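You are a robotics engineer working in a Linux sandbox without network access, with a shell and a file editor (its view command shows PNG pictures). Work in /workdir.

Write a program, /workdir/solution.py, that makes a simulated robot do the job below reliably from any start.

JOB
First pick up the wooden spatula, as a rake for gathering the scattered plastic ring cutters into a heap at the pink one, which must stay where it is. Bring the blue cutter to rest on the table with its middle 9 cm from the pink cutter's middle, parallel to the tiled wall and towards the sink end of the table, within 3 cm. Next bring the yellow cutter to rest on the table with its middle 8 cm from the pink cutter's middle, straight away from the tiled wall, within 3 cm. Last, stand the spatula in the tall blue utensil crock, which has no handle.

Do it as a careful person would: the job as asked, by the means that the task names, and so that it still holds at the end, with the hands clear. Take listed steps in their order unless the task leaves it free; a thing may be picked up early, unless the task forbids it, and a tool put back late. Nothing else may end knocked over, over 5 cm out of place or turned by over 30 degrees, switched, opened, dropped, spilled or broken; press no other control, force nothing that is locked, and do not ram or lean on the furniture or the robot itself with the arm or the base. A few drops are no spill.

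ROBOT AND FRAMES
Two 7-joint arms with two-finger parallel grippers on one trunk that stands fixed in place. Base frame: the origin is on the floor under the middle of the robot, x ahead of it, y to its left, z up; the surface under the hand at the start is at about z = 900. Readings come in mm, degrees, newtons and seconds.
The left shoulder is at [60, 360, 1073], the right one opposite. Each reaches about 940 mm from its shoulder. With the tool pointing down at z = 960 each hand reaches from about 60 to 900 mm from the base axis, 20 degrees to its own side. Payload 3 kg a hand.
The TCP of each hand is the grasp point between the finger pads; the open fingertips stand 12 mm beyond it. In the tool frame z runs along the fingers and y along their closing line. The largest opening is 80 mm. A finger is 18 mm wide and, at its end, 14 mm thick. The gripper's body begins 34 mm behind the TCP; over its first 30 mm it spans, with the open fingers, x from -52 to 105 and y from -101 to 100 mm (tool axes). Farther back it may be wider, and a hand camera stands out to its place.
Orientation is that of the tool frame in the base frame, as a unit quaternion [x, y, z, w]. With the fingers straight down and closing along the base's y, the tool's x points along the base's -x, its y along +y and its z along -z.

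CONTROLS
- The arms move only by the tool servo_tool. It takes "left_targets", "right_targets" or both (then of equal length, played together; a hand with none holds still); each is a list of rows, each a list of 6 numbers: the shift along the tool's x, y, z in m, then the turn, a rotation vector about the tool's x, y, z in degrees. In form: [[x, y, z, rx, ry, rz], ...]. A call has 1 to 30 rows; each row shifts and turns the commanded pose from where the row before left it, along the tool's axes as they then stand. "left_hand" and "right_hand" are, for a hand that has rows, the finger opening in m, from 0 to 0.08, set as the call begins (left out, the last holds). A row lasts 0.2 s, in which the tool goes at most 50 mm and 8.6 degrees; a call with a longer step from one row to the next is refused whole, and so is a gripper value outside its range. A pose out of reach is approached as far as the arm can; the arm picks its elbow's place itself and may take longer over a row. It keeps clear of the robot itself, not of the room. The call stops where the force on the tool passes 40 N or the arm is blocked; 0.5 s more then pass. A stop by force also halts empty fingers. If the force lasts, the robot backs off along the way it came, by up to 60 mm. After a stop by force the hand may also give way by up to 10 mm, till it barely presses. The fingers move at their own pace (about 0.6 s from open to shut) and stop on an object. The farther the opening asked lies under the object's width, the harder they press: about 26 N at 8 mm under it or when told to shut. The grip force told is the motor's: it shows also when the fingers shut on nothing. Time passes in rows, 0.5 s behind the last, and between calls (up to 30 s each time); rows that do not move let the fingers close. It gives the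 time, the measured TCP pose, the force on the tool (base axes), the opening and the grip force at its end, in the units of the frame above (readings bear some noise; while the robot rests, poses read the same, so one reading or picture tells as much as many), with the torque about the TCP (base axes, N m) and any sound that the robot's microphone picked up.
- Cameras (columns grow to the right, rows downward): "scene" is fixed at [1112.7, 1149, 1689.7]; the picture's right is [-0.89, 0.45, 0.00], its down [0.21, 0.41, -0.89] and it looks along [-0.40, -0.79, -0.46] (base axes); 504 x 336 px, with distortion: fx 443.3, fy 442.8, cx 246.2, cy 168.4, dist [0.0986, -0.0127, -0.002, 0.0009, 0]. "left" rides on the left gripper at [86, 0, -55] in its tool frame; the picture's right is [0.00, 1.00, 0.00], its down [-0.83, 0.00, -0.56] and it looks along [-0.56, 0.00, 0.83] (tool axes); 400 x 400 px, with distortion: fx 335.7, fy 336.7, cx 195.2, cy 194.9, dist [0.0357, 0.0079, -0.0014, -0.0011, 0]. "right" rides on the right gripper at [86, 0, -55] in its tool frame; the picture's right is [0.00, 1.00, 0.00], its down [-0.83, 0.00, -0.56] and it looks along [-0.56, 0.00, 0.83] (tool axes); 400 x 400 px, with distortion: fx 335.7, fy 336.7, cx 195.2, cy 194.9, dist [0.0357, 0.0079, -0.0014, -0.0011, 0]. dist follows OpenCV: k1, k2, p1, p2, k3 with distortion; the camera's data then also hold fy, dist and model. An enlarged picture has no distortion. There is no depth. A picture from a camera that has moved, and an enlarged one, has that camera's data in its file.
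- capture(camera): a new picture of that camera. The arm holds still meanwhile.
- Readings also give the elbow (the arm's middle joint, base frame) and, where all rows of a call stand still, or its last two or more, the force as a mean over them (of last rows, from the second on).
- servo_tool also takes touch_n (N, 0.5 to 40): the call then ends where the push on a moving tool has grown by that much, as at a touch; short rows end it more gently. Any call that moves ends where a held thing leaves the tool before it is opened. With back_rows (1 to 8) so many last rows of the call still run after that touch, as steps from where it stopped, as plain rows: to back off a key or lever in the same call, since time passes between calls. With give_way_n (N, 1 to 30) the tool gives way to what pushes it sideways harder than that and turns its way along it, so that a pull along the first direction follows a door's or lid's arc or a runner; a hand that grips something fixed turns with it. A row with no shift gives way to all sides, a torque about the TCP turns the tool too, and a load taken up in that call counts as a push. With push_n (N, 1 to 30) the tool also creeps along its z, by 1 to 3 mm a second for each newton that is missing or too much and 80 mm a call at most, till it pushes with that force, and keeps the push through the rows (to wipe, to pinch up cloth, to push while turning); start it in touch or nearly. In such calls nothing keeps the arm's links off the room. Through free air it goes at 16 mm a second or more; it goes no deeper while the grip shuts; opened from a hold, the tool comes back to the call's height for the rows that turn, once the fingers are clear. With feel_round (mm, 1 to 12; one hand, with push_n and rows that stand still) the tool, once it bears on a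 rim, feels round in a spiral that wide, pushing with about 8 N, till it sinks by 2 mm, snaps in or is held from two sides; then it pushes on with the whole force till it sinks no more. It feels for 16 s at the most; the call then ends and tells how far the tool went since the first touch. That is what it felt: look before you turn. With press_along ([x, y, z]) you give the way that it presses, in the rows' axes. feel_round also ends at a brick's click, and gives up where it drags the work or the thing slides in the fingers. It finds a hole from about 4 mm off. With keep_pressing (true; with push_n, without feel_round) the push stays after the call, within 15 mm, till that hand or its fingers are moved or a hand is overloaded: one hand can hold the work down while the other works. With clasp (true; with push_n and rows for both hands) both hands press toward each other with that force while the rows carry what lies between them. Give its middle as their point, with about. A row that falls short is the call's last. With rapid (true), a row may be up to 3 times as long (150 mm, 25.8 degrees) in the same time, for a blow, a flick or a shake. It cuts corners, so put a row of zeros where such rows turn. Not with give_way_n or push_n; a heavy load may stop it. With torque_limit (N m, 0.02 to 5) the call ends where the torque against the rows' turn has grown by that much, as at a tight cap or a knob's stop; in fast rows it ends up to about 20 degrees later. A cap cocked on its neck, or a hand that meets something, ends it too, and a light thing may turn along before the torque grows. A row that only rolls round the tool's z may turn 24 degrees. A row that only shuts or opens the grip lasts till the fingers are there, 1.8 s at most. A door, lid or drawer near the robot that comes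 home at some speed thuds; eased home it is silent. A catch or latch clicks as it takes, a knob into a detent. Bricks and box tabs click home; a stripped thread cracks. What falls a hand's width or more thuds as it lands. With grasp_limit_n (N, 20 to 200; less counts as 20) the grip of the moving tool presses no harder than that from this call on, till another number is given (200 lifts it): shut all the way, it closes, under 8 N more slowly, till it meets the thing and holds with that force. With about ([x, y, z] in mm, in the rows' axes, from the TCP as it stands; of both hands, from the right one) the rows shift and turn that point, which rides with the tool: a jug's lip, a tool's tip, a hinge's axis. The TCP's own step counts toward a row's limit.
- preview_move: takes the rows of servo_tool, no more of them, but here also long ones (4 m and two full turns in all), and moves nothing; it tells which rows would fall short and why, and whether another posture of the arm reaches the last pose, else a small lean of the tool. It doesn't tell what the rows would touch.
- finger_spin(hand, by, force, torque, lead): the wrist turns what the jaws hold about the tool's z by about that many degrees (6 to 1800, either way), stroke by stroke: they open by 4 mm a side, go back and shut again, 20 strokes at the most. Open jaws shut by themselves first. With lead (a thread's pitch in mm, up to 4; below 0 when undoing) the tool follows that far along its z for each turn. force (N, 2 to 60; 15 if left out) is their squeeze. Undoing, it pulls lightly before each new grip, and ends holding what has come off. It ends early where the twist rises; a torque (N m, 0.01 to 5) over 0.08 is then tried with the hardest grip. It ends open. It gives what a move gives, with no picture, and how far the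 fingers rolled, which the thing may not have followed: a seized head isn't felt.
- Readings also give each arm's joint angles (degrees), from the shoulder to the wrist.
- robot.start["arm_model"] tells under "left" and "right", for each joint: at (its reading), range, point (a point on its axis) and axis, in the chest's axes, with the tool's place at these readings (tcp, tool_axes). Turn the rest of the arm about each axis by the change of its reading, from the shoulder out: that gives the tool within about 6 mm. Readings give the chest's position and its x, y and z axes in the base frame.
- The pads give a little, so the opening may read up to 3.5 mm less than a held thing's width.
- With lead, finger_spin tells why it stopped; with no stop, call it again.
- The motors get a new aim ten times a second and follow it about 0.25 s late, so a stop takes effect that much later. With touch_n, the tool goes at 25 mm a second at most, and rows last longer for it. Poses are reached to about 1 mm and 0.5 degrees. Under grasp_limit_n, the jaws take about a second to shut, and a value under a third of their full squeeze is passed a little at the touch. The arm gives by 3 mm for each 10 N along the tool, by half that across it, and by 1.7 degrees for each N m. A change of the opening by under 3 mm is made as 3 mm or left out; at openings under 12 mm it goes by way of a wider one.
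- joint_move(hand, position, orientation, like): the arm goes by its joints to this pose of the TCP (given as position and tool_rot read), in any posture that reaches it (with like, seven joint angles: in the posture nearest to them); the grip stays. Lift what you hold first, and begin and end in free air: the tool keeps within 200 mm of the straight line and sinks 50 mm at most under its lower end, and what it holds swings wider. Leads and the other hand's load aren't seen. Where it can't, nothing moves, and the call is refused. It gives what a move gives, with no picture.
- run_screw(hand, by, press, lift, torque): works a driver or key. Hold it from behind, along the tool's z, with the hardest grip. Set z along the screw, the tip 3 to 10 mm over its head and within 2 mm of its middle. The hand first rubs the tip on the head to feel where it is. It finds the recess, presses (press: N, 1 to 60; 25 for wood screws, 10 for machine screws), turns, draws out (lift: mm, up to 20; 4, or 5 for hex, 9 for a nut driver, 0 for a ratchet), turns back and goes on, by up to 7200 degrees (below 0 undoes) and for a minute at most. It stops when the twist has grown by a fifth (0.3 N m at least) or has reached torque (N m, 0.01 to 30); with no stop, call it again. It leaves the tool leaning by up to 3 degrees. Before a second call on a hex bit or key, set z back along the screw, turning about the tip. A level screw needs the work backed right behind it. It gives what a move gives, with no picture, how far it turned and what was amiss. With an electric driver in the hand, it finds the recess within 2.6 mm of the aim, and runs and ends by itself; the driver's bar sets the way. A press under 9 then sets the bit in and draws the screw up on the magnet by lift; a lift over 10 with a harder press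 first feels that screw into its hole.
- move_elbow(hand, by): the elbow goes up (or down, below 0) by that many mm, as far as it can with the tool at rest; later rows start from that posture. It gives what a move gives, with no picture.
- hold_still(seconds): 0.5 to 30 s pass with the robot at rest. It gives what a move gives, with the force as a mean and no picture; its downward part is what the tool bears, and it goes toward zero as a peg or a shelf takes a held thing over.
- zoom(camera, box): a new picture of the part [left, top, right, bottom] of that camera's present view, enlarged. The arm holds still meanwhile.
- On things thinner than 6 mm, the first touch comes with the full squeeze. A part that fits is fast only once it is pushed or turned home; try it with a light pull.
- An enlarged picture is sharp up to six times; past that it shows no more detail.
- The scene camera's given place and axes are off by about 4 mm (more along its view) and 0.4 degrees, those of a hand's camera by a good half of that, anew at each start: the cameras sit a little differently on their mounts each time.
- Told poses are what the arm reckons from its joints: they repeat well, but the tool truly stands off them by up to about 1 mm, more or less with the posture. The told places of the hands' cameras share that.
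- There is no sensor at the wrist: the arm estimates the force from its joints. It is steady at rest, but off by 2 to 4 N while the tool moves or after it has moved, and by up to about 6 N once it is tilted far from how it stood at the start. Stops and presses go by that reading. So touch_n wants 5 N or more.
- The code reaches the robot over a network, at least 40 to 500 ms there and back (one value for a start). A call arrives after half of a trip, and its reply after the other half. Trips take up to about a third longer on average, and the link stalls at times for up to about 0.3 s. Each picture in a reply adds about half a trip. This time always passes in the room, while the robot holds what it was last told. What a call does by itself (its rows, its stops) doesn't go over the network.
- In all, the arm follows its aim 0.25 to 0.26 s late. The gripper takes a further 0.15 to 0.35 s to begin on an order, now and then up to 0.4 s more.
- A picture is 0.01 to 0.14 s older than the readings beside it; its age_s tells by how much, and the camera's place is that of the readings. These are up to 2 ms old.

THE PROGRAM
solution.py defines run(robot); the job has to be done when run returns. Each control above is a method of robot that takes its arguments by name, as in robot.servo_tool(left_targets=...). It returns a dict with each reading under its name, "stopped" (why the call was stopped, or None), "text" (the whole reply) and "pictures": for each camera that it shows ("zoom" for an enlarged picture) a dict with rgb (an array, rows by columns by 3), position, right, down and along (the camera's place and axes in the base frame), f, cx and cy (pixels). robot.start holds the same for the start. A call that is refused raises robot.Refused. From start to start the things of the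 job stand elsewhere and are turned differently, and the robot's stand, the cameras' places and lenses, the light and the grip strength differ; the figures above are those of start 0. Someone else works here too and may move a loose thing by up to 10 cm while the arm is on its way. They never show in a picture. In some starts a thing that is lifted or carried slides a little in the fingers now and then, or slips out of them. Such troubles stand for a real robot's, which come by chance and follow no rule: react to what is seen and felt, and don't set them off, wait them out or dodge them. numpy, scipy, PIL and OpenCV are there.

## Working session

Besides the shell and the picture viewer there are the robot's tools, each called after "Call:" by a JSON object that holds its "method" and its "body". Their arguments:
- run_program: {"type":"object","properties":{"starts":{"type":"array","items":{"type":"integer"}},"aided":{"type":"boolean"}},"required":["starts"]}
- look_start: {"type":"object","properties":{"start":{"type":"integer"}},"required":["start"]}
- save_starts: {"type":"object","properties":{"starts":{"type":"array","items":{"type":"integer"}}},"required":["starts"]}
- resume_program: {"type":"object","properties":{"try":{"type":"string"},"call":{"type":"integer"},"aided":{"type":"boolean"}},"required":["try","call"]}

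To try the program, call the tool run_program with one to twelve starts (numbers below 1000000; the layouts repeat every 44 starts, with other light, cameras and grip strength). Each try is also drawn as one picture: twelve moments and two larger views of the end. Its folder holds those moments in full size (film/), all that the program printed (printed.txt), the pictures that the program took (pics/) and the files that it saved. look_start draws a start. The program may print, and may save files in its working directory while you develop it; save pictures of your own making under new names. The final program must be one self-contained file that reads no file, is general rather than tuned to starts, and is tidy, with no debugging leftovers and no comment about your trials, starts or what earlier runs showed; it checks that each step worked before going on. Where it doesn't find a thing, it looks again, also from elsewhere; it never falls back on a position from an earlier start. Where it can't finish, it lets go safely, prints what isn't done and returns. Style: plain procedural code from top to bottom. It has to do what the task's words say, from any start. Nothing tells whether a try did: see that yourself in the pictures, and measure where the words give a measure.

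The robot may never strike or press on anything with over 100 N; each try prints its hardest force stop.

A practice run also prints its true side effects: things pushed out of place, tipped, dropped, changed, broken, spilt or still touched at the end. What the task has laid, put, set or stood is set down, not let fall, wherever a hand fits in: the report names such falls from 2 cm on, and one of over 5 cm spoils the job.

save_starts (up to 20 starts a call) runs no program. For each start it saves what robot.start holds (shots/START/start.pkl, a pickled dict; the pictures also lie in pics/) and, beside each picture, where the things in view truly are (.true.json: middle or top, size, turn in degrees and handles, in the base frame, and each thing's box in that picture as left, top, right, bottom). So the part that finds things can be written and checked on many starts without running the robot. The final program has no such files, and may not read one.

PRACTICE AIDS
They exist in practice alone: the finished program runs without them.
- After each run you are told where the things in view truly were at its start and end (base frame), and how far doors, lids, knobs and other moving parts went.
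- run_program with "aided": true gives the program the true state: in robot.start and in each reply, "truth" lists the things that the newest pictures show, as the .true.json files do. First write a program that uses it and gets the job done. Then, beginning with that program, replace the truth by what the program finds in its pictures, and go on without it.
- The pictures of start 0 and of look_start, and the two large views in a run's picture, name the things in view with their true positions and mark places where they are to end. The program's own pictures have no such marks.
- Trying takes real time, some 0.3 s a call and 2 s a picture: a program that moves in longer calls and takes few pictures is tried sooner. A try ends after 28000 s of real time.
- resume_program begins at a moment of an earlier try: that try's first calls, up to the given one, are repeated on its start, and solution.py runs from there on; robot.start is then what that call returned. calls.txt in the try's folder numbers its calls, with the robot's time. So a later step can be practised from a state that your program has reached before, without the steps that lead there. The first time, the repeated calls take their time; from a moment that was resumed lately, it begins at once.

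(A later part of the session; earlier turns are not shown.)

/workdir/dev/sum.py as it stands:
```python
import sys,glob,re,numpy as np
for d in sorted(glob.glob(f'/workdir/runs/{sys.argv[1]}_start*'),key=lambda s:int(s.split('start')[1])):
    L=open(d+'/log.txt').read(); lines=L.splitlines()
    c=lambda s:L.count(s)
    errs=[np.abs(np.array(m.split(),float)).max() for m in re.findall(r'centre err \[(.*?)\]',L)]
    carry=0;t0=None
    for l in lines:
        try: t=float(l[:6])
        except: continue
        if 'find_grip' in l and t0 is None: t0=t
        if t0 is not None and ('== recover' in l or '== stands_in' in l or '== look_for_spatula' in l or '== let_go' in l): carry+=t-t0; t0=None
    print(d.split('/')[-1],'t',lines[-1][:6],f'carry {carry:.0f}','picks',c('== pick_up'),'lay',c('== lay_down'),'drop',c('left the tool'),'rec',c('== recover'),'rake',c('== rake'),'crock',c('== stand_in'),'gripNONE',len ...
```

```bash
cd /workdir && cat src/e_job.py
```

```text
# ---------------------------------------------------------------- picking up and laying down

def grasp_poses(places, grips):
    """Hand poses that take lying spatulas with the given grips."""
    tip, axis, _ = lying(places)
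    ahead = grips[:, 1] > 0
    heading = places[:, 2] + np.where(ahead, 180, 0)
    pitch = np.where(ahead, grips[:, 1] - 90 - places[:, 3], grips[:, 1] + 90 + places[:, 3])
    poses = np.c_[tip - grips[:, :1] * axis - 4 * direction(heading, pitch - 90), heading, pitch]
    fingertips = np.abs(direction(pitch)[:, :2]) @ (12, 9)
    poses[:, 2] = np.maximum(poses[:, 2], TABLE + fingertips + 0.5)
    return poses


def raised(poses, heights):
    return poses[..., None, :] + np.outer(heights, (0, 0, 1, 0, 0))


def pick_up(job, place):
    """Take the spatula by its handle, slanted and near the end if there is room for that."""
    grips = np.array([(reach, slant, 0) for reach in (243, 225, 205, 170, 135, 105, 85)
                      for slant in (50, 60, 75, 90, -90, -110, -130)], float)
    poses = grasp_poses(np.tile(place, (len(grips), 1)), grips)
    grips, poses = grips[np.abs(poses[:, 4]) < 42], poses[np.abs(poses[:, 4]) < 42]
    costs = (BEST_GRIP[0] - grips[:, 0]) / 8 + np.abs(grips[:, 1] - BEST_GRIP[1]).clip(0, 50) / 3
    moves = {hand: plan(job, hand, raised(poses, (110, 45, 0)), costs + 14 * (hand != job["taker"]), [0, TABLE + 260])
             for hand in OTHER}
    hand, move = min(moves.items(), key=lambda entry: np.inf if entry[1] is None else entry[1]["cost"])
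    if move is None:
        raise GiveUp("neither hand can get at the spatula")

    tip, axis, _ = lying(place[None])
    job["grip"] = grips[move["choice"]]
    blade = [part[0] for part in held(move["route"][-1:] + (0, 0, 70, 0, 0), job["grip"])]
    if not make_way(job, OTHER[hand], [tip[0], tip[0] - 100 * axis[0], *spatula_points(blade)], move, blade):
        return
    set_fingers(job, hand, 48)
    if not travel(job, hand, move, 2):
        return
    views = [capture(job, camera) for camera in OTHER]
    now = search(lambda trials: np.mean([lying_misfit(view, trials, 6.0) for view in views], 0), place, [8, 8, 2, 0.1])
    match = max(1 - lying_misfit(view, now[None], 4.0)[0] for view in views)
    TRACE.append(("hover", now - place, match))
    if match < 0.3 or level_distance(now, place) > 10 or abs(now[2] - place[2]) > 4:
        follow(job, hand, move["route"][2:3] + (0, 0, 100, 0, 0))
        return

    grasp = move["route"][-1]
    if not follow(job, hand, grasp[None], step=5.0, touch_n=TOUCH):
        follow(job, hand, raised(hand_pose(job, hand), [0.8]))
    if hand_pose(job, hand)[2] < grasp[2] + 7:
        set_fingers(job, hand, 0)
    follow(job, hand, raised(hand_pose(job, hand), [75]), step=20.0)
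    disturb(job, tip[0], tip[0] - LENGTH * axis[0], 5)
    if holds_something(job, hand):
        job["holder"], job["due"] = hand, set()
    else:
        print("The spatula has not come up with the fingers.")
        set_fingers(job, hand, 80)


def in_the_way(job, hand, move):
    return ball_gap(*resting_balls(job, hand), *move["balls"]) < 15


def make_way(job, hand, points, move, blade):
    """Bring the free hand out of the way of a planned move, to where it can watch it; true if the way is free."""
    aim_camera(job, hand, points, move, blade)
    if in_the_way(job, hand, move):
        park(job, hand)
    if in_the_way(job, hand, move):
        job["failed"][OTHER[hand]].append(move["route"][2])
        return False
    return True


def bare(job, points):
    """Which points some picture of the survey has shown as dark counter, or under the spatula or a cutter."""
    seen = np.zeros(points.shape[:-1], bool)
    for view in job["survey"]:
        free = (view["hsv"][..., 2] < 0.45) & (view["hsv"][..., 1] < 0.35)
        free |= np.min([blobs(view, colour)[1] for colour in ("wood", *RINGS)], 0) < 3
        free[len(free) * 2 // 3:] = False
        seen |= sample(view, free, points)[0] > 0.5
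    return seen


def awkwardness(job, hand, poses):
    """The strain of the arm with the hand in these poses; endless where it has no room or does not get there."""
    joints, miss = plain_posture(job, hand, poses)
    return np.where((miss < 4) & (clearance(job, *posed_balls(poses)) > 15), strain(job, hand, joints), np.inf)


def lay_down(job, taker):
    """Lay the spatula on a free spot from which the taker can pick it up well; true if there is one."""
    hand, grip, counter = job["holder"], job["grip"], job["counter"]
    back, depth, yaw = (part.reshape(-1, 1) for part in np.meshgrid(np.arange(90, 800, 45), np.arange(90, 460, 45),
                                                                    np.arange(0, 360, 20)))
    middles = (counter["origin"] + (counter["end"] - back) * counter["sinkward"]
               + (counter["front"] - depth) * counter["away"])
    places = np.c_[middles[:, :2], yaw, 0 * yaw]
    outlines = spatula_outline(*lying(places))
    margins = counter_margin(counter, outlines).min(1)
    free = (margins > 25) & (bare(job, outlines).mean(1) > 0.9) & (clearance(job, outlines, 0) > 25)
    places, margins = places[free], margins[free]
    if not len(places):
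        return False

    poses, retakes = (grasp_poses(places, np.tile(each, (len(places), 1))) for each in (grip, BEST_GRIP))
    poses[:, 4] = poses[:, 4].clip(-41, 41)
    retaking = awkwardness(job, taker, retakes) + awkwardness(job, taker, raised(retakes, [75])[:, 0])
    costs = 12 * np.minimum(retaking, 3) - np.minimum(margins, 100) / 40
    costs[awkwardness(job, hand, poses) >= 1] = np.inf
    stops = raised(poses, (60, 30, 0))
    move = plan(job, hand, stops + tip_shift(stops, grip), costs, CARRY, grip)
    if move is None:
        return False
    TRACE.append(("lay", places[move["choice"]], costs[move["choice"]], np.isfinite(costs).sum()))
    job["taker"], spot = taker, np.r_[places[move["choice"], :2], TABLE]
    if make_way(job, OTHER[hand], [spot], move, None) and travel(job, hand, move, 2, grip):
        follow(job, hand, move["route"][-1:], grip, step=5.0, touch_n=TOUCH)
        if hand_pose(job, hand)[2] < poses[move["choice"], 2] + 20:
            set_fingers(job, hand, 48)
            job["holder"], job["spatula"] = None, places[move["choice"]]
            follow(job, hand, raised(hand_pose(job, hand), [120]))
            set_fingers(job, hand, 80)
    return True


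# ---------------------------------------------------------------- raking

def goals(job):
    counter, pink = job["counter"], job["things"]["pink"]
    return {"pink": job["pink_home"], "blue": pink + 91 * counter["sinkward"], "yellow": pink + 82 * counter["away"]}


def next_ring(job):
    """The first cutter that is not yet where it belongs, or else one that is in its way, and where to take it."""
    for ring, goal in goals(job).items():
        if level_distance(job["things"][ring], goal) <= (LEEWAY if ring in job["placed"] else CLOSE_ENOUGH):
            job["placed"].add(ring)
            continue
        job["placed"].discard(ring)
        for other in RINGS[RINGS.index(ring) + 1:]:
            room = SHAPE[ring][0] + SHAPE[other][0]
            if level_distance(job["things"][other], goal) < room + 5:
                return other, goal + (room + 45) * unit(job["things"][other] - goal)
        return ring, goal
    return None, None


def push_costs(job, ring, starts, ends):
    """What straight pushes of a cutter cost, in mm; endless where it or the blade behind it has no room."""
    radius = SHAPE[ring][0]
    heading = unit(ends - starts)
    behind, side = starts - (radius + STANDOFF) * heading, 28 * np.cross(UP, heading)
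    costs = np.linalg.norm(ends - starts, axis=-1) + 110
    for name, foot in job["things"].items():
        if name != ring:
            touching = radius + SHAPE[name][0]
            gap = segment_distance(foot, starts, ends) - touching
            end_gap = np.minimum(level_distance(starts, foot), level_distance(ends, foot)) - touching
            squeeze = np.maximum(np.minimum(35, end_gap) - gap, 0)
            costs += np.where(gap < np.minimum(10, end_gap - 1), np.inf, 6 * squeeze)
            costs += np.where(segment_distance(foot, behind - side, behind + side) < SHAPE[name][0] + 9, np.inf, 0)
    return costs


def ring_ways(job, ring, goal):
    """The best few places to push a cutter to next, on its way round the others, and what each costs extra."""
    here = job["things"][ring]
    spots = np.vstack([(centre + np.multiply.outer(distances, direction(np.arange(0, 360, 15)))).reshape(-1, 3)
                       for centre, distances in ((goal, (45, 90, 140, 200)), (here, (50, 100)))])
    roomy = (counter_margin(job["counter"], spots) > min(50, counter_margin(job["counter"], here)))
    spots = np.vstack([goal, spots[roomy & (clearance(job, spots[:, None] + 17 * UP, SHAPE[ring][0], ring) > 25)]])
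    costs = push_costs(job, ring, spots[:, None], spots)
    to_go = np.r_[0, np.full(len(spots) - 1, np.inf)]
    for _ in range(4):
        to_go = np.minimum(to_go, (costs + to_go).min(1))
    totals = push_costs(job, ring, here, spots) + to_go
    totals[1:] += np.where(level_distance(spots[1:], here) < 30, np.inf, 0)
    if not job["bias"].any():
        totals[to_go > totals.min() - 15] = np.inf
    ways = []
    for index in np.argsort(totals):
        if totals[index] < totals.min() + 260 and all(abs(wrap(azimuth(spots[index] - here) - azimuth(way - here))) > 11
                                                      for way, _ in ways):
            ways.append((spots[index], totals[index] - totals.min()))
    return ways[:12]


def plan_push(job, ring, goal):
    """One stroke of the blade: with its tip or a face leading, or sweeping with a side edge."""
    here, radius, slant = job["things"][ring], SHAPE[ring][0], job["grip"][1]
    stops, costs = [], []
    for way, extra in ring_ways(job, ring, goal):
        length, ahead = level_distance(way, here), unit(way - here)
        if level_distance(way, goal) < 1 and length > 55:
            length -= 25
        length /= np.ceil(length / STROKE)
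        bearing = azimuth(ahead)
        holds = [(bearing + turn, sign * trail, -(radius + 2 + 27 * np.tan(np.radians(max(-trail, 0)))) * ahead,
                  max(-trail, 0) / 10)
                 for turn, sign in ((0, 1), (180, -1)) for trail in (-28, -18, 0, 18, 33, 48, 62)]
        holds += [(bearing + turn, lean, np.sign(lean) * 22 * direction(bearing + turn) - (radius + 28) * ahead, 1.5)
                  for turn in (90, -90) for lean in (-60, 60)]
        for heading, lean, contact, awkward in holds:
            if -45 < lean + slant < 85 and abs(lean + slant) < 85:
                start = here + contact - STANDOFF * ahead
                tips = start + HOVER * UP, start + SKIM * UP, here + contact + length * ahead + SKIM * UP
                stops.append([np.r_[tip, heading, lean + slant] for tip in tips])
                costs.append(extra / 18 + awkward)
    return plan(job, job["holder"], np.array(stops), np.array(costs), CARRY, job["grip"], ring) if stops else None


def tip_pose(job):
    pose = hand_pose(job, job["holder"])
    return pose + tip_shift(pose, job["grip"])


def approach(job, move, name, points, stops):
    """Set both hands for a planned move on a thing; true only if the spatula was seen in place beside the thing."""
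    hand, grip = job["holder"], job["grip"]
    seen, job["due"] = name in job["due"], {name}
    start = move["route"][-2]
    blade = held(start - tip_shift(start, grip), grip)
    if move["swing"] is not None or in_the_way(job, OTHER[hand], move):
        if not (make_way(job, OTHER[hand], spatula_points(blade) + points, move, blade) and holds_something(job, hand)):
            return False
    if move["swing"] is not None:
        travel(job, hand, move, stops, grip)
    return seen and move["swing"] is None


def rake(job, ring, goal):
    """Bring the blade behind a cutter or, once it has been seen there, push; false if there is no way."""
    hand, grip, foot = job["holder"], job["grip"], job["things"][ring]
    move = plan_push(job, ring, goal)
    if move is None:
        return False
    hover, start, end = move["route"][-3:]
    stroke = end[:3] - start[:3]
    if not approach(job, move, ring, [foot + 25 * UP, foot + stroke + 25 * UP, end[:3] + 40 * UP], 1):
        return True

    sliding = np.linspace(tip_pose(job), start, 5)
    room = clearance(job, *posed_balls(sliding - tip_shift(sliding, grip), grip))[1:].min()
    if sliding[0, 2] > TABLE + 22 or room < 2:
        if not follow(job, hand, np.array([np.r_[sliding[0, :2], hover[2], sliding[0, 3:]], hover]), grip):
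            job["failed"][hand].append(hover)
            return True
        if not follow(job, hand, start[None], grip, step=5.0, touch_n=TOUCH):
            if not holds_something(job, hand):
                return True
            start[2] = end[2] = tip_pose(job)[2] + 4
            if start[2] > TABLE + 24:
                job["failed"][hand].append(hover)
                follow(job, hand, hover[None], grip)
                return True
    disturb(job, start, end, 2)
    job["doubts"][ring] = np.inf
    if not follow(job, hand, np.array([start, end, end - np.r_[14 * unit(stroke), 0, 0]]), grip, step=14.0):
        job["failed"][hand].append(hover)
    return True


# ---------------------------------------------------------------- the crock

def way_out(poses):
    """Where hands go that have let go of a standing spatula: back along their fingers, then up."""
    clear = poses.copy()
    clear[..., :3] -= 100 * tool_frames(poses)[..., 2]
    return raised(clear, (0, 110))


def plan_insertion(job):
    """Up to the crock's rim, over its mouth, and down to its floor while the spatula straightens."""
    grip, crock = job["grip"], job["things"]["crock"]
    height = SHAPE["crock"][1]
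    heading, lean, swing = (part.ravel() for part in np.meshgrid(np.arange(0, 360, 15.0),
                                                                 (-20, -13, -5, 5, 13, 20), (1, 1.8)))
    mouth = crock + (height + 30) * UP
    beside = (tip_pose(job)[:3] - crock) * (1, 1, 0)
    beside = mouth + unit(beside) * np.clip(2 * (np.linalg.norm(beside) - 40), 0, 115)
    foot = crock + height / 2 * np.tan(np.radians(lean))[:, None] * direction(heading) + 2 * UP
    stops = np.stack([np.c_[np.broadcast_to(tip, foot.shape), heading, grip[1] + tilt]
                      for tip, tilt in ((beside, swing * lean), (mouth, swing * lean), (foot, lean))], 1)
    releases = stops[:, 2] - tip_shift(stops[:, 2], grip)
    room = clearance(job, *posed_balls(releases))
    overreach = stretch(job, job["holder"], way_out(releases)).max(1) - ARM_LENGTH
    sight = azimuth(crock - job["arms"][OTHER[job["holder"]]]["shoulder"])
    costs = (np.abs(lean * np.sign(grip[1]) + 13) / 12 + 3 * (swing - 1) + np.maximum(overreach, 0) / 10
             - 2.5 * np.abs(np.sin(np.radians(2 * (heading - sight)))))
    costs[(room < 10) | (np.abs(stops[:, 1, 4]) > 105)] = np.inf
    return plan(job, job["holder"], stops, costs, CARRY, grip, "crock")


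def stand_in_crock(job):
    """Bring the blade over the crock or, once it has been seen there, set it down inside; false if there is no way."""
    hand, grip, crock = job["holder"], job["grip"], job["things"]["crock"]
    height = SHAPE["crock"][1]
    move = plan_insertion(job)
    if move is None:
        return False
    hover, bottom = move["route"][-2:]
    if not approach(job, move, "crock", [crock + 30 * UP, crock + height * UP], 2):
        return True
    if level_distance(tip_pose(job), hover) > 40 or tip_pose(job)[2] < TABLE + height + 10:
        travel(job, hand, move, 2, grip)
        return True

    if follow(job, hand, hover[None], grip):
        follow(job, hand, bottom[None], grip, step=5.0, touch_n=TOUCH)
    if not holds_something(job, hand):
        return True
    note_things(job, [capture(job, OTHER[hand])])
    if tip_pose(job)[2] > TABLE + 35 or level_distance(tip_pose(job), job["things"]["crock"]) > SHAPE["crock"][0]:
        follow(job, hand, hover[None], grip, step=20.0)
        return True
    follow(job, hand, raised(hand_pose(job, hand), [1.5]))
    set_fingers(job, hand, 55)
    job["holder"], job["spatula"] = None, crock
    clear, above = way_out(hand_pose(job, hand))
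    follow(job, hand, clear[None], step=12.0)
    follow(job, hand, above[None])
    set_fingers(job, hand, 80)
    stands_in_crock(job)
    return True


# ---------------------------------------------------------------- the job

def recover(job):
    """The spatula has left the fingers: take the hand up and away, and see what the fall has done."""
    print("The spatula has slipped out of the fingers.")
    hand = job["holder"]
    tip, axis, _ = held(hand_pose(job, hand), job["grip"])
    job["spatula"] = tip - 130 * unit(axis * (1, 1, 0))
    job["holder"], job["near_pink"] = None, True
    job["doubts"].update(dict.fromkeys(RINGS, np.inf))
    set_fingers(job, hand, 80)
    pose = hand_pose(job, hand)
    follow(job, hand, raised(pose, [max(TABLE + 380 - pose[2], 30)]))
    if level_distance(tip, job["things"]["crock"]) > 150 or not stands_in_crock(job):
        for ring in RINGS:
            look_for(job, ring)


def first_hand(job):
    """The hand on the crock's side, unless a cutter lies too far from it."""
    hand = nearer_hand(job, job["things"]["crock"])
    farthest = max(RINGS, key=lambda ring: level_distance(job["things"][ring], job["arms"][hand]["shoulder"]))
    if level_distance(job["things"][farthest], job["arms"][hand]["shoulder"]) > RAKE_RANGE:
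        return nearer_hand(job, job["things"][farthest])
    return hand


def work(job):
    """Look, do the next small thing that is needed, and look again, until the spatula stands in the crock."""
    survey(job)
    job["taker"], job["pink_home"] = first_hand(job), job["things"]["pink"]
    idle, to_go, dead_ends, retakes = 0, 0.0, 0, 0
    for _ in range(MOST_STEPS):
        if "handle" in job["things"]:
            return

        # When the cutters get no further, all plans shun the present pose and lean towards another heading.
        before, to_go = to_go, sum(level_distance(job["things"][ring], goal) for ring, goal in goals(job).items())
        idle = 0 if abs(to_go - before) > 10 else idle + 1
        if idle == 0:
            job["failed"] = {hand: stops[-1:] for hand, stops in job["failed"].items()}
        if idle % 8 == 0:
            job["bias"] = min(idle / 4, 6) * direction(RANDOM.uniform(0, 360))
            if idle and job["holder"] is not None:
                job["failed"][job["holder"]].append(tip_pose(job))

        if job["holder"] is None:
            pick_up(job, look_for_spatula(job))
            continue
        sure = holds_something(job, job["holder"]) and watch(job)
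        if not holds_something(job, job["holder"]):
            recover(job)
            continue
        if job["grip"][0] < SHORT_GRIP and retakes < 3:
            retakes += 1
            if lay_down(job, job["taker"]):
                continue
        ring, goal = next_ring(job)
        if ring is None and job["due"] not in (set(RINGS), {"crock"}):
            job["due"], tip = set(RINGS), tip_pose(job)
            follow(job, job["holder"], raised(tip, [max(TABLE + HOVER - tip[2], 0)]), job["grip"])
            continue
        if sure and abs(job["grip"][2]) < 35 and (rake(job, ring, goal) if ring else stand_in_crock(job)):
            continue
        dead_ends = dead_ends + 1 if idle > 2 else 1
        taker = nearer_hand(job, job["things"][ring or "crock"])
        if not lay_down(job, OTHER[taker] if dead_ends % 3 == 0 else taker):
            if dead_ends > 4:
                raise GiveUp("there is no way on with this grip, and no room to lay the spatula down")
            draw_back(job, job["holder"], job["grip"])
    raise GiveUp("too many steps were needed")


def let_go(job):
    """Put down the spatula if a hand still has it: on a free spot, or else where it is."""
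    hand = job["holder"]
    for _ in range(3):
        if job["holder"] is not None and holds_something(job, hand):
            lay_down(job, hand)
    if job["holder"] is not None:
        if holds_something(job, hand):
            follow(job, hand, raised(hand_pose(job, hand), [TABLE - tip_pose(job)[2]]), step=5.0, touch_n=TOUCH)
        set_fingers(job, hand, 80)
        job["holder"] = None
        follow(job, hand, raised(hand_pose(job, hand), [120]))


def report(job):
    """Print what is done and what is not."""
    if job["pink_home"] is None:
        print("Not done: the cutters are not gathered.")
    else:
        for ring, goal in goals(job).items():
            off = level_distance(job["things"][ring], goal)
            print(f"{'Done' if off <= 30 else 'Not done'}: the {ring} cutter is {off:.0f} mm from its place.")
    print("Done: the spatula stands in the crock." if "handle" in job["things"]
          else "Not done: the spatula does not stand in the crock.")


def run(robot):
    arms = {hand: {key: np.array(value, float) for key, value in robot.start["arm_model"][hand].items()}
            for hand in OTHER}
    for arm in arms.values():
        arm["axis"], arm["shoulder"] = unit(arm["axis"]), arm["point"][1] + robot.start["chest position"]
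    job = {"robot": robot, "reading": robot.start, "arms": arms, "shifts": {}, "counter": None, "survey": [],
           "things": {}, "doubts": dict.fromkeys(ROUND, np.inf), "due": set(), "placed": {"pink"},
           "pink_home": None, "near_pink": False, "spatula": None, "taker": None, "holder": None, "grip": None,
           "failed": {hand: [] for hand in OTHER}, "bias": np.zeros(3)}
    try:
        work(job)
        for ring in RINGS:
            look_for(job, ring)
    except (GiveUp, robot.Refused) as trouble:
        print(f"Stopped: {trouble}.")
        let_go(job)
    for hand in OTHER:
        park(job, hand)
    report(job)
```

Call:
{"method": "run_program", "body": {"starts": [76,77,78,79,80,81,82,83,84,85,86,87], "aided": true}}

```text
start 76: the program ran to its end; ended at 330 s after 181 calls; force stops 0; side effects: none; picture: runs/034_start76/film.png
truly, at the start (base frame, mm): wooden spatula middle [725.0, 181.0, 906.0], turned -43.0 degrees; round dough cutter middle [425.0, -67.0, 917.0], turned -20.0 degrees; table right end top [870.0, -247.0, 900.0], turned -135.0 degrees; small dough cutter middle [598.0, -263.0, 917.0], turned -63.0 degrees; utensil crock middle [821.0, 408.0, 980.0], turned 105.0 degrees
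truly, at the end (base frame, mm): wooden spatula middle [811.0, 371.0, 1040.0], turned 76.0 degrees; round dough cutter middle [657.0, -21.0, 917.0], turned -5.0 degrees; table right end top [870.0, -247.0, 900.0], turned -135.0 degrees; small dough cutter middle [656.0, 91.0, 917.0], turned -69.0 degrees; utensil crock middle [821.0, 408.0, 980.0], turned 105.0 degrees
truly, parts that move: kettle switch turns from 0 (shut) to 14 (open) degrees: 0 at the start, 0 to 0 on the way, 0 at the end
The spatula has not come up with the fingers.
The spatula has not come up with the fingers.
The spatula has slipped out of the fingers.
Done: the pink cutter is 2 mm from its place.
Done: the blue cutter is 4 mm from its place.
Done: the yellow cutter is 8 mm from its place.
Done: the spatula stands in the crock.
clock 330.1

start 77: the program ran to its end; ended at 387 s after 174 calls; force stops 0; side effects: none; picture: runs/034_start77/film.png
truly, at the start (base frame, mm): wooden spatula middle [311.0, 88.0, 906.0], turned 59.0 degrees; round dough cutter middle [292.0, -199.0, 917.0], turned -155.0 degrees; table right end top [790.0, -210.0, 900.0], turned -90.0 degrees; small dough cutter middle [641.0, -229.0, 917.0], turned 13.0 degrees; table front strip top [345.0, 450.0, 900.0], turned -90.0 degrees; utensil crock middle [297.0, 447.0, 980.0], turned 126.0 degrees; dough round middle [584.0, 336.0, 905.0]; dough round middle [574.0, 396.0, 906.0]; dough scrap middle [552.0, 355.0, 904.0]; dough sheet middle [689.0, 434.0, 904.0]; silicone baking mat middle [750.0, 450.0, 900.0], its own corners [[499.0, 800.0, 900.0], [499.0, 100.0, 900.0], [1002.0, 100.0, 900.0], [1002.0, 800.0, 900.0]], 99% lying open
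truly, at the end (base frame, mm): wooden spatula middle [335.0, 469.0, 1048.0], turned -148.0 degrees; round dough cutter middle [471.0, -83.0, 917.0], turned -150.0 degrees; table right end top [790.0, -210.0, 900.0], turned -90.0 degrees; small dough cutter middle [391.0, 5.0, 917.0], turned 14.0 degrees; table front strip top [345.0, 450.0, 900.0], turned -90.0 degrees; utensil crock middle [297.0, 447.0, 980.0], turned 126.0 degrees
truly, parts that move: kettle lid turns from 0 (shut) to 82 (open) degrees: -0 at the start, -0 to -0 on the way, -0 at the end; kettle switch turns from 0 (shut) to 14 (open) degrees: 0 at the start, 0 to 0 on the way, 0 at the end
Done: the pink cutter is 1 mm from its place.
Done: the blue cutter is 7 mm from its place.
Done: the yellow cutter is 5 mm from its place.
Done: the spatula stands in the crock.
clock 386.9

start 78: the program ran to its end; ended at 344 s after 174 calls; force stops 0; side effects: none; picture: runs/034_start78/film.png
truly, at the start (base frame, mm): wooden spatula middle [709.0, 199.0, 906.0], turned 174.0 degrees; round dough cutter middle [602.0, -30.0, 917.0], turned 115.0 degrees; table right end top [834.0, -354.0, 900.0], turned -135.0 degrees; small dough cutter middle [751.0, -242.0, 917.0], turned -29.0 degrees; table front strip top [986.0, 428.0, 900.0], turned -135.0 degrees; utensil crock middle [850.0, 383.0, 980.0], turned -100.0 degrees
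truly, at the end (base frame, mm): wooden spatula middle [829.0, 343.0, 1049.0], turned 61.0 degrees; round dough cutter middle [737.0, -95.0, 917.0], turned 110.0 degrees; table right end top [834.0, -354.0, 900.0], turned -135.0 degrees; small dough cutter middle [748.0, 26.0, 917.0], turned -21.0 degrees; table front strip top [986.0, 428.0, 900.0], turned -135.0 degrees; utensil crock middle [850.0, 383.0, 980.0], turned -100.0 degrees
truly, parts that move: right table cupboard door turns from 0 (shut) to 108 (open) degrees: 0 at the start, 0 to 0 on the way, 0 at the end; kettle lid turns from 0 (shut) to 82 (open) degrees: -0 at the start, -0 to -0 on the way, -0 at the end; kettle switch turns from 0 (shut) to 14 (open) degrees: 0 at the start, 0 to 0 on the way, 0 at the end; pan cupboard door turns from 0 (shut) to 108 (open) degrees: 0 at the start, 0 to 0 on the way, 0 at the end
Done: the pink cutter is 5 mm from its place.
Done: the blue cutter is 10 mm from its place.
Done: the yellow cutter is 7 mm from its place.
Done: the spatula stands in the crock.
clock 344.0

start 79: the program ran to its end; ended at 223 s after 130 calls; force stops 0; side effects: none; picture: runs/034_start79/film.png
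truly, at the start (base frame, mm): wooden spatula middle [511.0, -32.0, 906.0], turned -75.0 degrees; round dough cutter middle [538.0, -367.0, 917.0], turned -95.0 degrees; table right end top [940.0, -360.0, 900.0], turned -90.0 degrees; small dough cutter middle [832.0, -405.0, 917.0], turned 178.0 degrees; table front strip top [495.0, 300.0, 900.0], turned -90.0 degrees; utensil crock middle [567.0, 418.0, 980.0], turned 79.0 degrees; large dough cutter middle [661.0, -122.0, 917.0], turned -90.0 degrees
truly, at the end (base frame, mm): wooden spatula middle [567.0, 377.0, 1044.0], turned 91.0 degrees; round dough cutter middle [663.0, -218.0, 917.0], turned -93.0 degrees; table right end top [940.0, -360.0, 900.0], turned -90.0 degrees; small dough cutter middle [577.0, -129.0, 917.0], turned -175.0 degrees; table front strip top [495.0, 300.0, 900.0], turned -90.0 degrees; utensil crock middle [567.0, 418.0, 980.0], turned 79.0 degrees
truly, parts that move: kettle switch turns from 0 (shut) to 14 (open) degrees: 0 at the start, 0 to 0 on the way, 0 at the end; kettle lid turns from 0 (shut) to 82 (open) degrees: -0 at the start, -0 to -0 on the way, -0 at the end
Done: the pink cutter is 3 mm from its place.
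Done: the blue cutter is 6 mm from its place.
Done: the yellow cutter is 8 mm from its place.
Done: the spatula stands in the crock.
clock 222.9

start 80: the program ran to its end; ended at 230 s after 130 calls; force stops 0; side effects: none; picture: runs/034_start80/film.png
truly, at the start (base frame, mm): wooden spatula middle [663.0, 252.0, 906.0], turned -135.0 degrees; round dough cutter middle [440.0, -61.0, 917.0], turned -28.0 degrees; table right end top [834.0, -283.0, 900.0], turned -135.0 degrees; small dough cutter middle [613.0, -269.0, 917.0], turned 138.0 degrees; table front strip top [986.0, 499.0, 900.0], turned -135.0 degrees; utensil crock middle [885.0, 305.0, 980.0], turned -151.0 degrees; large dough cutter middle [695.0, -1.0, 917.0], turned -135.0 degrees
truly, at the end (base frame, mm): wooden spatula middle [853.0, 335.0, 1047.0], turned -46.0 degrees; round dough cutter middle [633.0, -64.0, 917.0], turned -23.0 degrees; table right end top [834.0, -283.0, 900.0], turned -135.0 degrees; small dough cutter middle [637.0, 58.0, 917.0], turned 140.0 degrees; utensil crock middle [885.0, 305.0, 980.0], turned -151.0 degrees
truly, parts that move: kettle switch turns from 0 (shut) to 14 (open) degrees: 0 at the start, 0 to 0 on the way, 0 at the end; kettle lid turns from 0 (shut) to 82 (open) degrees: -0 at the start, -0 to -0 on the way, -0 at the end; right table cupboard door turns from 0 (shut) to 108 (open) degrees: 0 at the start, 0 to 0 on the way, 0 at the end
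Done: the pink cutter is 3 mm from its place.
Done: the blue cutter is 3 mm from its place.
Done: the yellow cutter is 1 mm from its place.
Done: the spatula stands in the crock.
clock 229.9

start 81: the program ran to its end; ended at 267 s after 141 calls; force stops 0; side effects: none; picture: runs/034_start81/film.png
truly, at the start (base frame, mm): wooden spatula middle [431.0, 9.0, 906.0], turned -101.0 degrees; round dough cutter middle [354.0, -212.0, 917.0], turned -92.0 degrees; table right end top [890.0, -210.0, 900.0], turned -90.0 degrees; small dough cutter middle [679.0, -280.0, 917.0], turned -78.0 degrees; table front strip top [445.0, 450.0, 900.0], turned -90.0 degrees; utensil crock middle [504.0, 343.0, 980.0], turned 19.0 degrees
truly, at the end (base frame, mm): wooden spatula middle [514.0, 304.0, 1043.0], turned 105.0 degrees; round dough cutter middle [595.0, -245.0, 917.0], turned -91.0 degrees; table right end top [890.0, -210.0, 900.0], turned -90.0 degrees; small dough cutter middle [512.0, -157.0, 917.0], turned -84.0 degrees; table front strip top [445.0, 450.0, 900.0], turned -90.0 degrees; utensil crock middle [504.0, 343.0, 980.0], turned 19.0 degrees
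truly, parts that move: right table cupboard door turns from 0 (shut) to 108 (open) degrees: 0 at the start, 0 to 0 on the way, 0 at the end; kettle switch turns from 0 (shut) to 14 (open) degrees: 0 at the start, 0 to 0 on the way, 0 at the end
Done: the pink cutter is 2 mm from its place.
Done: the blue cutter is 1 mm from its place.
Done: the yellow cutter is 5 mm from its place.
Done: the spatula stands in the crock.
clock 267.2

start 82: the program ran to its end; ended at 247 s after 128 calls; force stops 0; side effects: none; picture: runs/034_start82/film.png
truly, at the start (base frame, mm): wooden spatula middle [566.0, 204.0, 906.0], turned -121.0 degrees; round dough cutter middle [474.0, 4.0, 917.0], turned -61.0 degrees; table right end top [834.0, -283.0, 900.0], turned -135.0 degrees; small dough cutter middle [511.0, -247.0, 917.0], turned -23.0 degrees; table front strip top [986.0, 499.0, 900.0], turned -135.0 degrees; utensil crock middle [779.0, 386.0, 980.0], turned 69.0 degrees
truly, at the end (base frame, mm): wooden spatula middle [796.0, 357.0, 1035.0], turned 120.0 degrees; round dough cutter middle [647.0, -100.0, 917.0], turned -64.0 degrees; table right end top [834.0, -283.0, 900.0], turned -135.0 degrees; small dough cutter middle [651.0, 23.0, 917.0], turned -22.0 degrees; table front strip top [986.0, 499.0, 900.0], turned -135.0 degrees; utensil crock middle [779.0, 386.0, 980.0], turned 69.0 degrees
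truly, parts that move: kettle switch turns from 0 (shut) to 14 (open) degrees: 0 at the start, 0 to 0 on the way, 0 at the end
Done: the pink cutter is 1 mm from its place.
Done: the blue cutter is 5 mm from its place.
Done: the yellow cutter is 5 mm from its place.
Done: the spatula stands in the crock.
clock 246.8

start 83: the program ran to its end; ended at 228 s after 127 calls; force stops 0; side effects: none; picture: runs/034_start83/film.png
truly, at the start (base frame, mm): wooden spatula middle [479.0, 98.0, 906.0], turned 29.0 degrees; round dough cutter middle [378.0, -107.0, 917.0], turned -132.0 degrees; table right end top [834.0, -283.0, 900.0], turned -135.0 degrees; small dough cutter middle [535.0, -344.0, 917.0], turned -42.0 degrees; table front strip top [986.0, 499.0, 900.0], turned -135.0 degrees; utensil crock middle [816.0, 272.0, 980.0], turned 126.0 degrees; large dough cutter middle [532.0, -146.0, 917.0], turned -135.0 degrees
truly, at the end (base frame, mm): wooden spatula middle [794.0, 246.0, 1036.0], turned 47.0 degrees; round dough cutter middle [469.0, -206.0, 917.0], turned -131.0 degrees; table right end top [834.0, -283.0, 900.0], turned -135.0 degrees; small dough cutter middle [480.0, -88.0, 917.0], turned -45.0 degrees; utensil crock middle [816.0, 272.0, 980.0], turned 126.0 degrees
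truly, parts that move: kettle switch turns from 0 (shut) to 14 (open) degrees: 0 at the start, 0 to 0 on the way, 0 at the end; pan cupboard door turns from 0 (shut) to 108 (open) degrees: 0 at the start, 0 to 0 on the way, 0 at the end; kettle lid turns from 0 (shut) to 82 (open) degrees: -0 at the start, -0 to -0 on the way, -0 at the end
Done: the pink cutter is 1 mm from its place.
Done: the blue cutter is 6 mm from its place.
Done: the yellow cutter is 6 mm from its place.
Done: the spatula stands in the crock.
clock 227.9

start 84: the program ran to its end; ended at 255 s after 143 calls; force stops 0; side effects: none; picture: runs/034_start84/film.png
truly, at the start (base frame, mm): wooden spatula middle [778.0, 100.0, 906.0], turned 154.0 degrees; round dough cutter middle [596.0, -26.0, 917.0], turned 146.0 degrees; table right end top [905.0, -283.0, 900.0], turned -135.0 degrees; small dough cutter middle [523.0, -258.0, 917.0], turned 151.0 degrees; utensil crock middle [880.0, 231.0, 980.0], turned 117.0 degrees
truly, at the end (base frame, mm): wooden spatula middle [845.0, 208.0, 1045.0], turned 32.0 degrees; round dough cutter middle [634.0, -112.0, 917.0], turned 149.0 degrees; table right end top [905.0, -283.0, 900.0], turned -135.0 degrees; small dough cutter middle [636.0, 6.0, 917.0], turned 164.0 degrees; utensil crock middle [880.0, 231.0, 980.0], turned 117.0 degrees
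truly, parts that move: kettle lid turns from 0 (shut) to 82 (open) degrees: -0 at the start, -0 to -0 on the way, -0 at the end; pan cupboard door turns from 0 (shut) to 108 (open) degrees: 0 at the start, 0 to 0 on the way, 0 at the end
Done: the pink cutter is 2 mm from its place.
Done: the blue cutter is 9 mm from its place.
Done: the yellow cutter is 7 mm from its place.
Done: the spatula stands in the crock.
clock 255.3

start 85: the program ran to its end; ended at 220 s after 106 calls; force stops 0; side effects: none; picture: runs/034_start85/film.png
truly, at the start (base frame, mm): wooden spatula middle [555.0, 149.0, 906.0], turned -161.0 degrees; round dough cutter middle [508.0, -77.0, 917.0], turned -135.0 degrees; table right end top [834.0, -283.0, 900.0], turned -135.0 degrees; small dough cutter middle [529.0, -236.0, 917.0], turned 142.0 degrees; table front strip top [986.0, 499.0, 900.0], turned -135.0 degrees; utensil crock middle [914.0, 331.0, 980.0], turned -67.0 degrees; large dough cutter middle [667.0, -90.0, 917.0], turned -135.0 degrees; mug middle [796.0, -350.0, 947.0], turned 165.0 degrees
truly, at the end (base frame, mm): wooden spatula middle [881.0, 307.0, 1042.0], turned 30.0 degrees; round dough cutter middle [602.0, -152.0, 917.0], turned -135.0 degrees; table right end top [834.0, -283.0, 900.0], turned -135.0 degrees; small dough cutter middle [605.0, -34.0, 917.0], turned 154.0 degrees; table front strip top [986.0, 499.0, 900.0], turned -135.0 degrees; utensil crock middle [914.0, 331.0, 980.0], turned -67.0 degrees
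truly, parts that move: kettle switch turns from 0 (shut) to 14 (open) degrees: 0 at the start, 0 to 0 on the way, 0 at the end; kettle lid turns from 0 (shut) to 82 (open) degrees: -0 at the start, -0 to -0 on the way, -0 at the end
Done: the pink cutter is 2 mm from its place.
Done: the blue cutter is 2 mm from its place.
Done: the yellow cutter is 5 mm from its place.
Done: the spatula stands in the crock.
clock 219.4

start 86: the program ran to its end; ended at 206 s after 117 calls; force stops 0; side effects: none; picture: runs/034_start86/film.png
truly, at the start (base frame, mm): wooden spatula middle [610.0, 248.0, 906.0], turned -148.0 degrees; round dough cutter middle [441.0, 78.0, 917.0], turned -120.0 degrees; table right end top [834.0, -283.0, 900.0], turned -135.0 degrees; small dough cutter middle [607.0, -224.0, 917.0], turned -35.0 degrees; utensil crock middle [904.0, 507.0, 980.0], turned 86.0 degrees
truly, at the end (base frame, mm): wooden spatula middle [883.0, 469.0, 1046.0], turned 60.0 degrees; round dough cutter middle [691.0, -24.0, 917.0], turned -112.0 degrees; table right end top [834.0, -283.0, 900.0], turned -135.0 degrees; small dough cutter middle [702.0, 92.0, 917.0], turned -33.0 degrees; utensil crock middle [904.0, 507.0, 980.0], turned 86.0 degrees
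truly, parts that move: right table cupboard door turns from 0 (shut) to 108 (open) degrees: 0 at the start, 0 to 0 on the way, 0 at the end; kettle lid turns from 0 (shut) to 82 (open) degrees: -0 at the start, -0 to -0 on the way, -0 at the end
Done: the pink cutter is 1 mm from its place.
Done: the blue cutter is 7 mm from its place.
Done: the yellow cutter is 3 mm from its place.
Done: the spatula stands in the crock.
clock 206.0

start 87: the program ran to its end; ended at 185 s after 110 calls; force stops 0; side effects: none; picture: runs/034_start87/film.png
truly, at the start (base frame, mm): wooden spatula middle [727.0, 249.0, 906.0], turned -71.0 degrees; round dough cutter middle [517.0, 146.0, 917.0], turned 25.0 degrees; table right end top [870.0, -247.0, 900.0], turned -135.0 degrees; small dough cutter middle [609.0, -146.0, 917.0], turned 132.0 degrees; table front strip top [1022.0, 534.0, 900.0], turned -135.0 degrees; utensil crock middle [955.0, 422.0, 980.0], turned 68.0 degrees
truly, at the end (base frame, mm): wooden spatula middle [927.0, 394.0, 1042.0], turned 46.0 degrees; round dough cutter middle [729.0, -33.0, 917.0], turned 35.0 degrees; table right end top [870.0, -247.0, 900.0], turned -135.0 degrees; small dough cutter middle [734.0, 84.0, 917.0], turned 144.0 degrees; table front strip top [1022.0, 534.0, 900.0], turned -135.0 degrees; utensil crock middle [955.0, 422.0, 980.0], turned 68.0 degrees
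truly, parts that move: right table cupboard door turns from 0 (shut) to 108 (open) degrees: 0 at the start, 0 to 0 on the way, 0 at the end; kettle switch turns from 0 (shut) to 14 (open) degrees: 0 at the start, 0 to 0 on the way, 0 at the end; kettle lid turns from 0 (shut) to 82 (open) degrees: -0 at the start, -0 to -0 on the way, -0 at the end
Done: the pink cutter is 1 mm from its place.
Done: the blue cutter is 5 mm from its place.
Done: the yellow cutter is 3 mm from its place.
Done: the spatula stands in the crock.
clock 185.3
```

```bash
cd /workdir && python3 dev/sum.py 034; python3 dev/tl.py 034_start76 | head -150
```

```text
034_start76 t  330.1 carry 194 picks 4 lay 0 drop 3 rec 1 rake 18 crock 2 gripNONE 2 planNONE 3 FAIL 0 err [ 3. 19.] 
034_start77 t  386.9 carry 266 picks 1 lay 0 drop 0 rec 0 rake 23 crock 2 gripNONE 0 planNONE 0 FAIL 1 err [2. 8.] 
034_start78 t  344.0 carry 204 picks 4 lay 2 drop 0 rec 0 rake 15 crock 3 gripNONE 2 planNONE 2 FAIL 0 err [5. 9.] 
034_start79 t  222.9 carry 143 picks 1 lay 0 drop 0 rec 0 rake 15 crock 2 gripNONE 0 planNONE 0 FAIL 0 err [2. 6.] 
034_start80 t  229.9 carry 158 picks 1 lay 0 drop 0 rec 0 rake 13 crock 2 gripNONE 0 planNONE 0 FAIL 0 err [ 4. 12.] 
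034_start81 t  267.2 carry 183 picks 1 lay 0 drop 0 rec 0 rake 15 crock 2 gripNONE 1 planNONE 0 FAIL 0 err [ 3. 12.] 
034_start82 t  246.8 carry 164 picks 1 lay 0 drop 0 rec 0 rake 12 crock 2 gripNONE 3 planNONE 0 FAIL 0 err [3. 6.] 
034_start83 t  227.9 carry 154 picks 1 lay 0 drop 0 rec 0 rake 15 crock 2 gripNONE 0 planNONE 0 FAIL 0 err [2. 8.] 
034_start84 t  255.3 carry 140 picks 3 lay 1 drop 0 rec 0 rake 12 crock 2 gripNONE 0 planNONE 1 FAIL 0 err [2. 7.] 
034_start85 t  219.4 carry 128 picks 1 lay 0 drop 0 rec 0 rake 9 crock 2 gripNONE 0 planNONE 0 FAIL 0 err [2. 5.] 
034_start86 t  206.0 carry 131 picks 1 lay 0 drop 0 rec 0 rake 12 crock 2 gripNONE 1 planNONE 0 FAIL 0 err [2. 6.] 
034_start87 t  185.3 carry 112 picks 1 lay 0 drop 0 rec 0 rake 11 crock 2 gripNONE 0 planNONE 1 FAIL 0 err [2. 3.] 

0 survey L[400 280 1400 20 30] R[400 -280 1400 -20 30] L[350 260 1400 0 -20] R[350 -260 1400 0 -20] 
9 look_for crock Pl6 ~l[725 324 1237 36 8] Pl5 ~l[706 22 1111 44 -9] Pl8 ~l[544 201 1162 -43 23] Pl12 ~l[731 176 1143 -95 12] 
22 park left Pl3 ~l[379 481 1348 -0 0] Pr6 ~r[637 -20 1136 34 6] Pr12 ~r[548 168 1158 -38 21] Pr15 ~r[731 -76 1137 -264 8] 
37 park right Pr3 ~r[379 -381 1348 -0 0] S[730., 179., -43., 0] 
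41 look_for_spatula Pl6 ~l[640 227 1134 -28 6] S[734., 174., -43., 0] 
46 pick_up [734 174 -43 0] Pl17 PrNONE Pr6 ~r[708 8 1152 54 16] L[665 239 958 -43 0] L[665 239 912 -43 0] L[665 238 988 -43 0]DROP 
64 look_for_spatula Pl3 L[641 225 1136 -29 7] S[729., 179., -43., 0] 
66 pick_up [729 179 -43 0] Pl17 PrNONE Pr1 L[660 244 958 -43 0] L[660 244 912 -43 0] L[660 244 988 -43 -0]DROP 
78 look_for_spatula Pl3 L[641 227 1135 -28 6] S[729., 179., -44., 0] 
80 pick_up [729 179 -44 0] Pl17 PrNONE Pr1 L[661 244 958 -44 0] L[661 244 912 -44 0] L[661 244 988 -44 0] G[236 -91 -5] 
90 rake blue at [426 -70] off 234 Pl16 Pr6 ~r[405 -272 1164 75 23] ~l[577 -189 1079 -195 -31] G[234 -89 -7] 
99 rake blue at [426 -70] off 234 Pl10 L[385 -138 952 -195 -29] L[385 -138 907 -195 -29] L[399 -86 907 -195 -29] G[234 -90 -8] 
105 rake blue at [443 -26] off 213 Pl12 L[413 -35 907 -210 -30] G[234 -90 -8] Pr11 ~r[286 -61 1425 6 -1] G[238 -86 -8] Pr17 ~r[571 21 1315 -174 -7] G[243 -88 5] 
120 rake blue at [470 15] off 191 Pl11 L[439 15 907 -225 -28] G[248 -87 8] 
124 rake blue at [507 50] off 169 Pl11 Pr12 ~r[272 -205 1350 42 15] L[476 58 907 -240 -27] G[231 -89 -8] Pr16 G[230 -90 -8] Pr18 ~r[682 -94 1245 -233 12] G![230 -90 -3] Pr21 ~r[590 97 1305 -151 -15] G[239 -89 8] 
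143 rake blue at [548 79] off 150 Pl13 Pr13 ~r[481 -370 1459 82 20] L[477 54 990 -240 -27] ~l[619 263 1119 -134 -29] L[477 116 952 -134 -29] G[233 -78 -5] 
154 rake blue at [548 79] off 150 Pl11 L[525 70 907 -134 -18] G[229 -79 -15] Pr10 ~r[299 51 1179 11 31] G[233 -83 4] 
163 rake blue at [592 45] off 95 Pl4 L[524 86 952 -137 -23] L[524 86 907 -137 -23] L[574 32 907 -137 -23]DROP 
169 recover L[715 172 1280 -137 -23] 
173 look_for Pl4 
173 look_for blue Pl4 
173 look_for yellow Pr5 ~r[542 -224 1132 -36 4] 
177 look_for_spatula Pl4 S[674., 153., -142., 3] Pl8 ~l[539 297 1158 -47 20] S[667., 149., -142., 0] 
181 pick_up [667 149 -142 0] Pl8 Pr40 Pr6 ~r[585 20 1140 74 9] ~l[742 210 1026 39 -30] L[743 209 960 38 -30] L[743 209 915 38 -30] L[743 209 991 38 -30] G[239 57 -0] 
199 rake blue at [609 28] off 72 Pl6 Pr4 R[586 16 1131 73 4] ~l[699 207 1082 41 -4] G[240 56 -1] 
203 rake blue at [609 28] off 73 Pl3 L[542 70 952 42 -4] L[542 70 907 42 -4] L[576 32 907 42 -4] G[240 56 -1] 
210 rake blue at [642 -2] off 29 Pl6 L[599 22 907 33 -4] G[239 57 -2] 
213 rake yellow at [600 -263] off 365 Pl13 Pr6 ~r[514 -384 1248 63 15] L[599 22 952 33 -4] ~l[594 -233 1182 -79 75] G[241 57 4] Pr15 ~r[476 -336 1168 20 26] G[241 58 6] 
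227 rake yellow at [599 -264] off 367 Pl6 L[609 -316 952 -79 76] L[609 -316 907 -79 76] L[589 -215 907 -79 76] G[240 57 6] 
234 rake yellow at [583 -176] off 284 Pl4 L[573 -122 907 -79 75] G[243 57 5] Pr8 ~r[586 -133 1210 -209 -11] G[262 59 -6] 
243 rake yellow at [571 -76] off 196 Pl4 L[571 -25 907 -90 77] G[252 59 -7] Pr8 ~r[476 -49 1153 13 18] G[244 57 4] 
252 rake yellow at [568 9] off 130 Pl6 Pr12 ~r[678 -95 1244 -229 12] L[572 -28 952 -90 77] ~l[485 -67 1191 -138 39] G[248 57 7] 
260 rake yellow at [572 10] off 128 Pl2 L[540 -20 952 -137 39] L[540 -20 907 -137 39] L[618 53 907 -137 39] G[248 57 9] 
268 rake yellow at [644 76] off 29 Pl1 L[637 69 907 -136 24] G[243 57 9] L[635 67 952 -136 24] G[242 57 9] 
272 stand_in_crock Pl18 Pr40 ~r[353 -190 1488 51 36] ~l[740 217 1322 75 77] L[821 406 1090 -285 77] G![242 57 9] Pr26 ~r[279 74 1380 29 61] R[278 74 1229 30 61] G[238 48 -2] 
294 stand_in_crock Pl9 L[821 406 1090 75 68] L[828 434 902 75 68]touch L[804 345 1141 75 68] L[780 254 1179 75 68] L[780 254 1289 75 68] 
314 stands_in_crock Pl6 ~l[726 329 1246 39 13] 
316 look_for Pl5 ~l[648 54 1132 -11 4] 
319 look_for blue Pr7 ~r[390 -58 1169 7 26] 
321 look_for yellow Pl1 
321 park left Pl2 ~l[479 479 1349 0 0] 
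326 park right Pr3 ~r[479 -380 1350 -0 0]
```

```bash
cd /workdir && python3 dev/ends.py 034 && ls dev/ends_034*; cat dev/ends.py
```

```text
dev/ends_034_0.png
dev/ends_034_1.png
import sys,glob
from PIL import Image, ImageDraw
ds=sorted(glob.glob(f'/workdir/runs/{sys.argv[1]}_start*'),key=lambda s:int(s.split('start')[1]))
for part in range(0,len(ds),6):
    im=Image.new('RGB',(2*1000,3*350))
    for i,d in enumerate(ds[part:part+6]):
        f=Image.open(d+'/film.png').convert('RGB'); W,H=f.size
        a=f.crop((20,600,620,1000)); b=f.crop((640,600,1280,1000))
        t=Image.new('RGB',(1140,400)); t.paste(a,(0,0)); t.paste(b.crop((50,0,590,400)),(600,0))
        t=t.resize((1000,350),Image.LANCZOS); ImageDraw.Draw(t).text((4,4),d.split('/')[-1],fill=(255,0,0))
        im.paste(t,((i%2)*1000,(i//2)*350))
    im.save(f'/workdir/dev/ends_{sys.argv[1]}_{part//6}.png')
```

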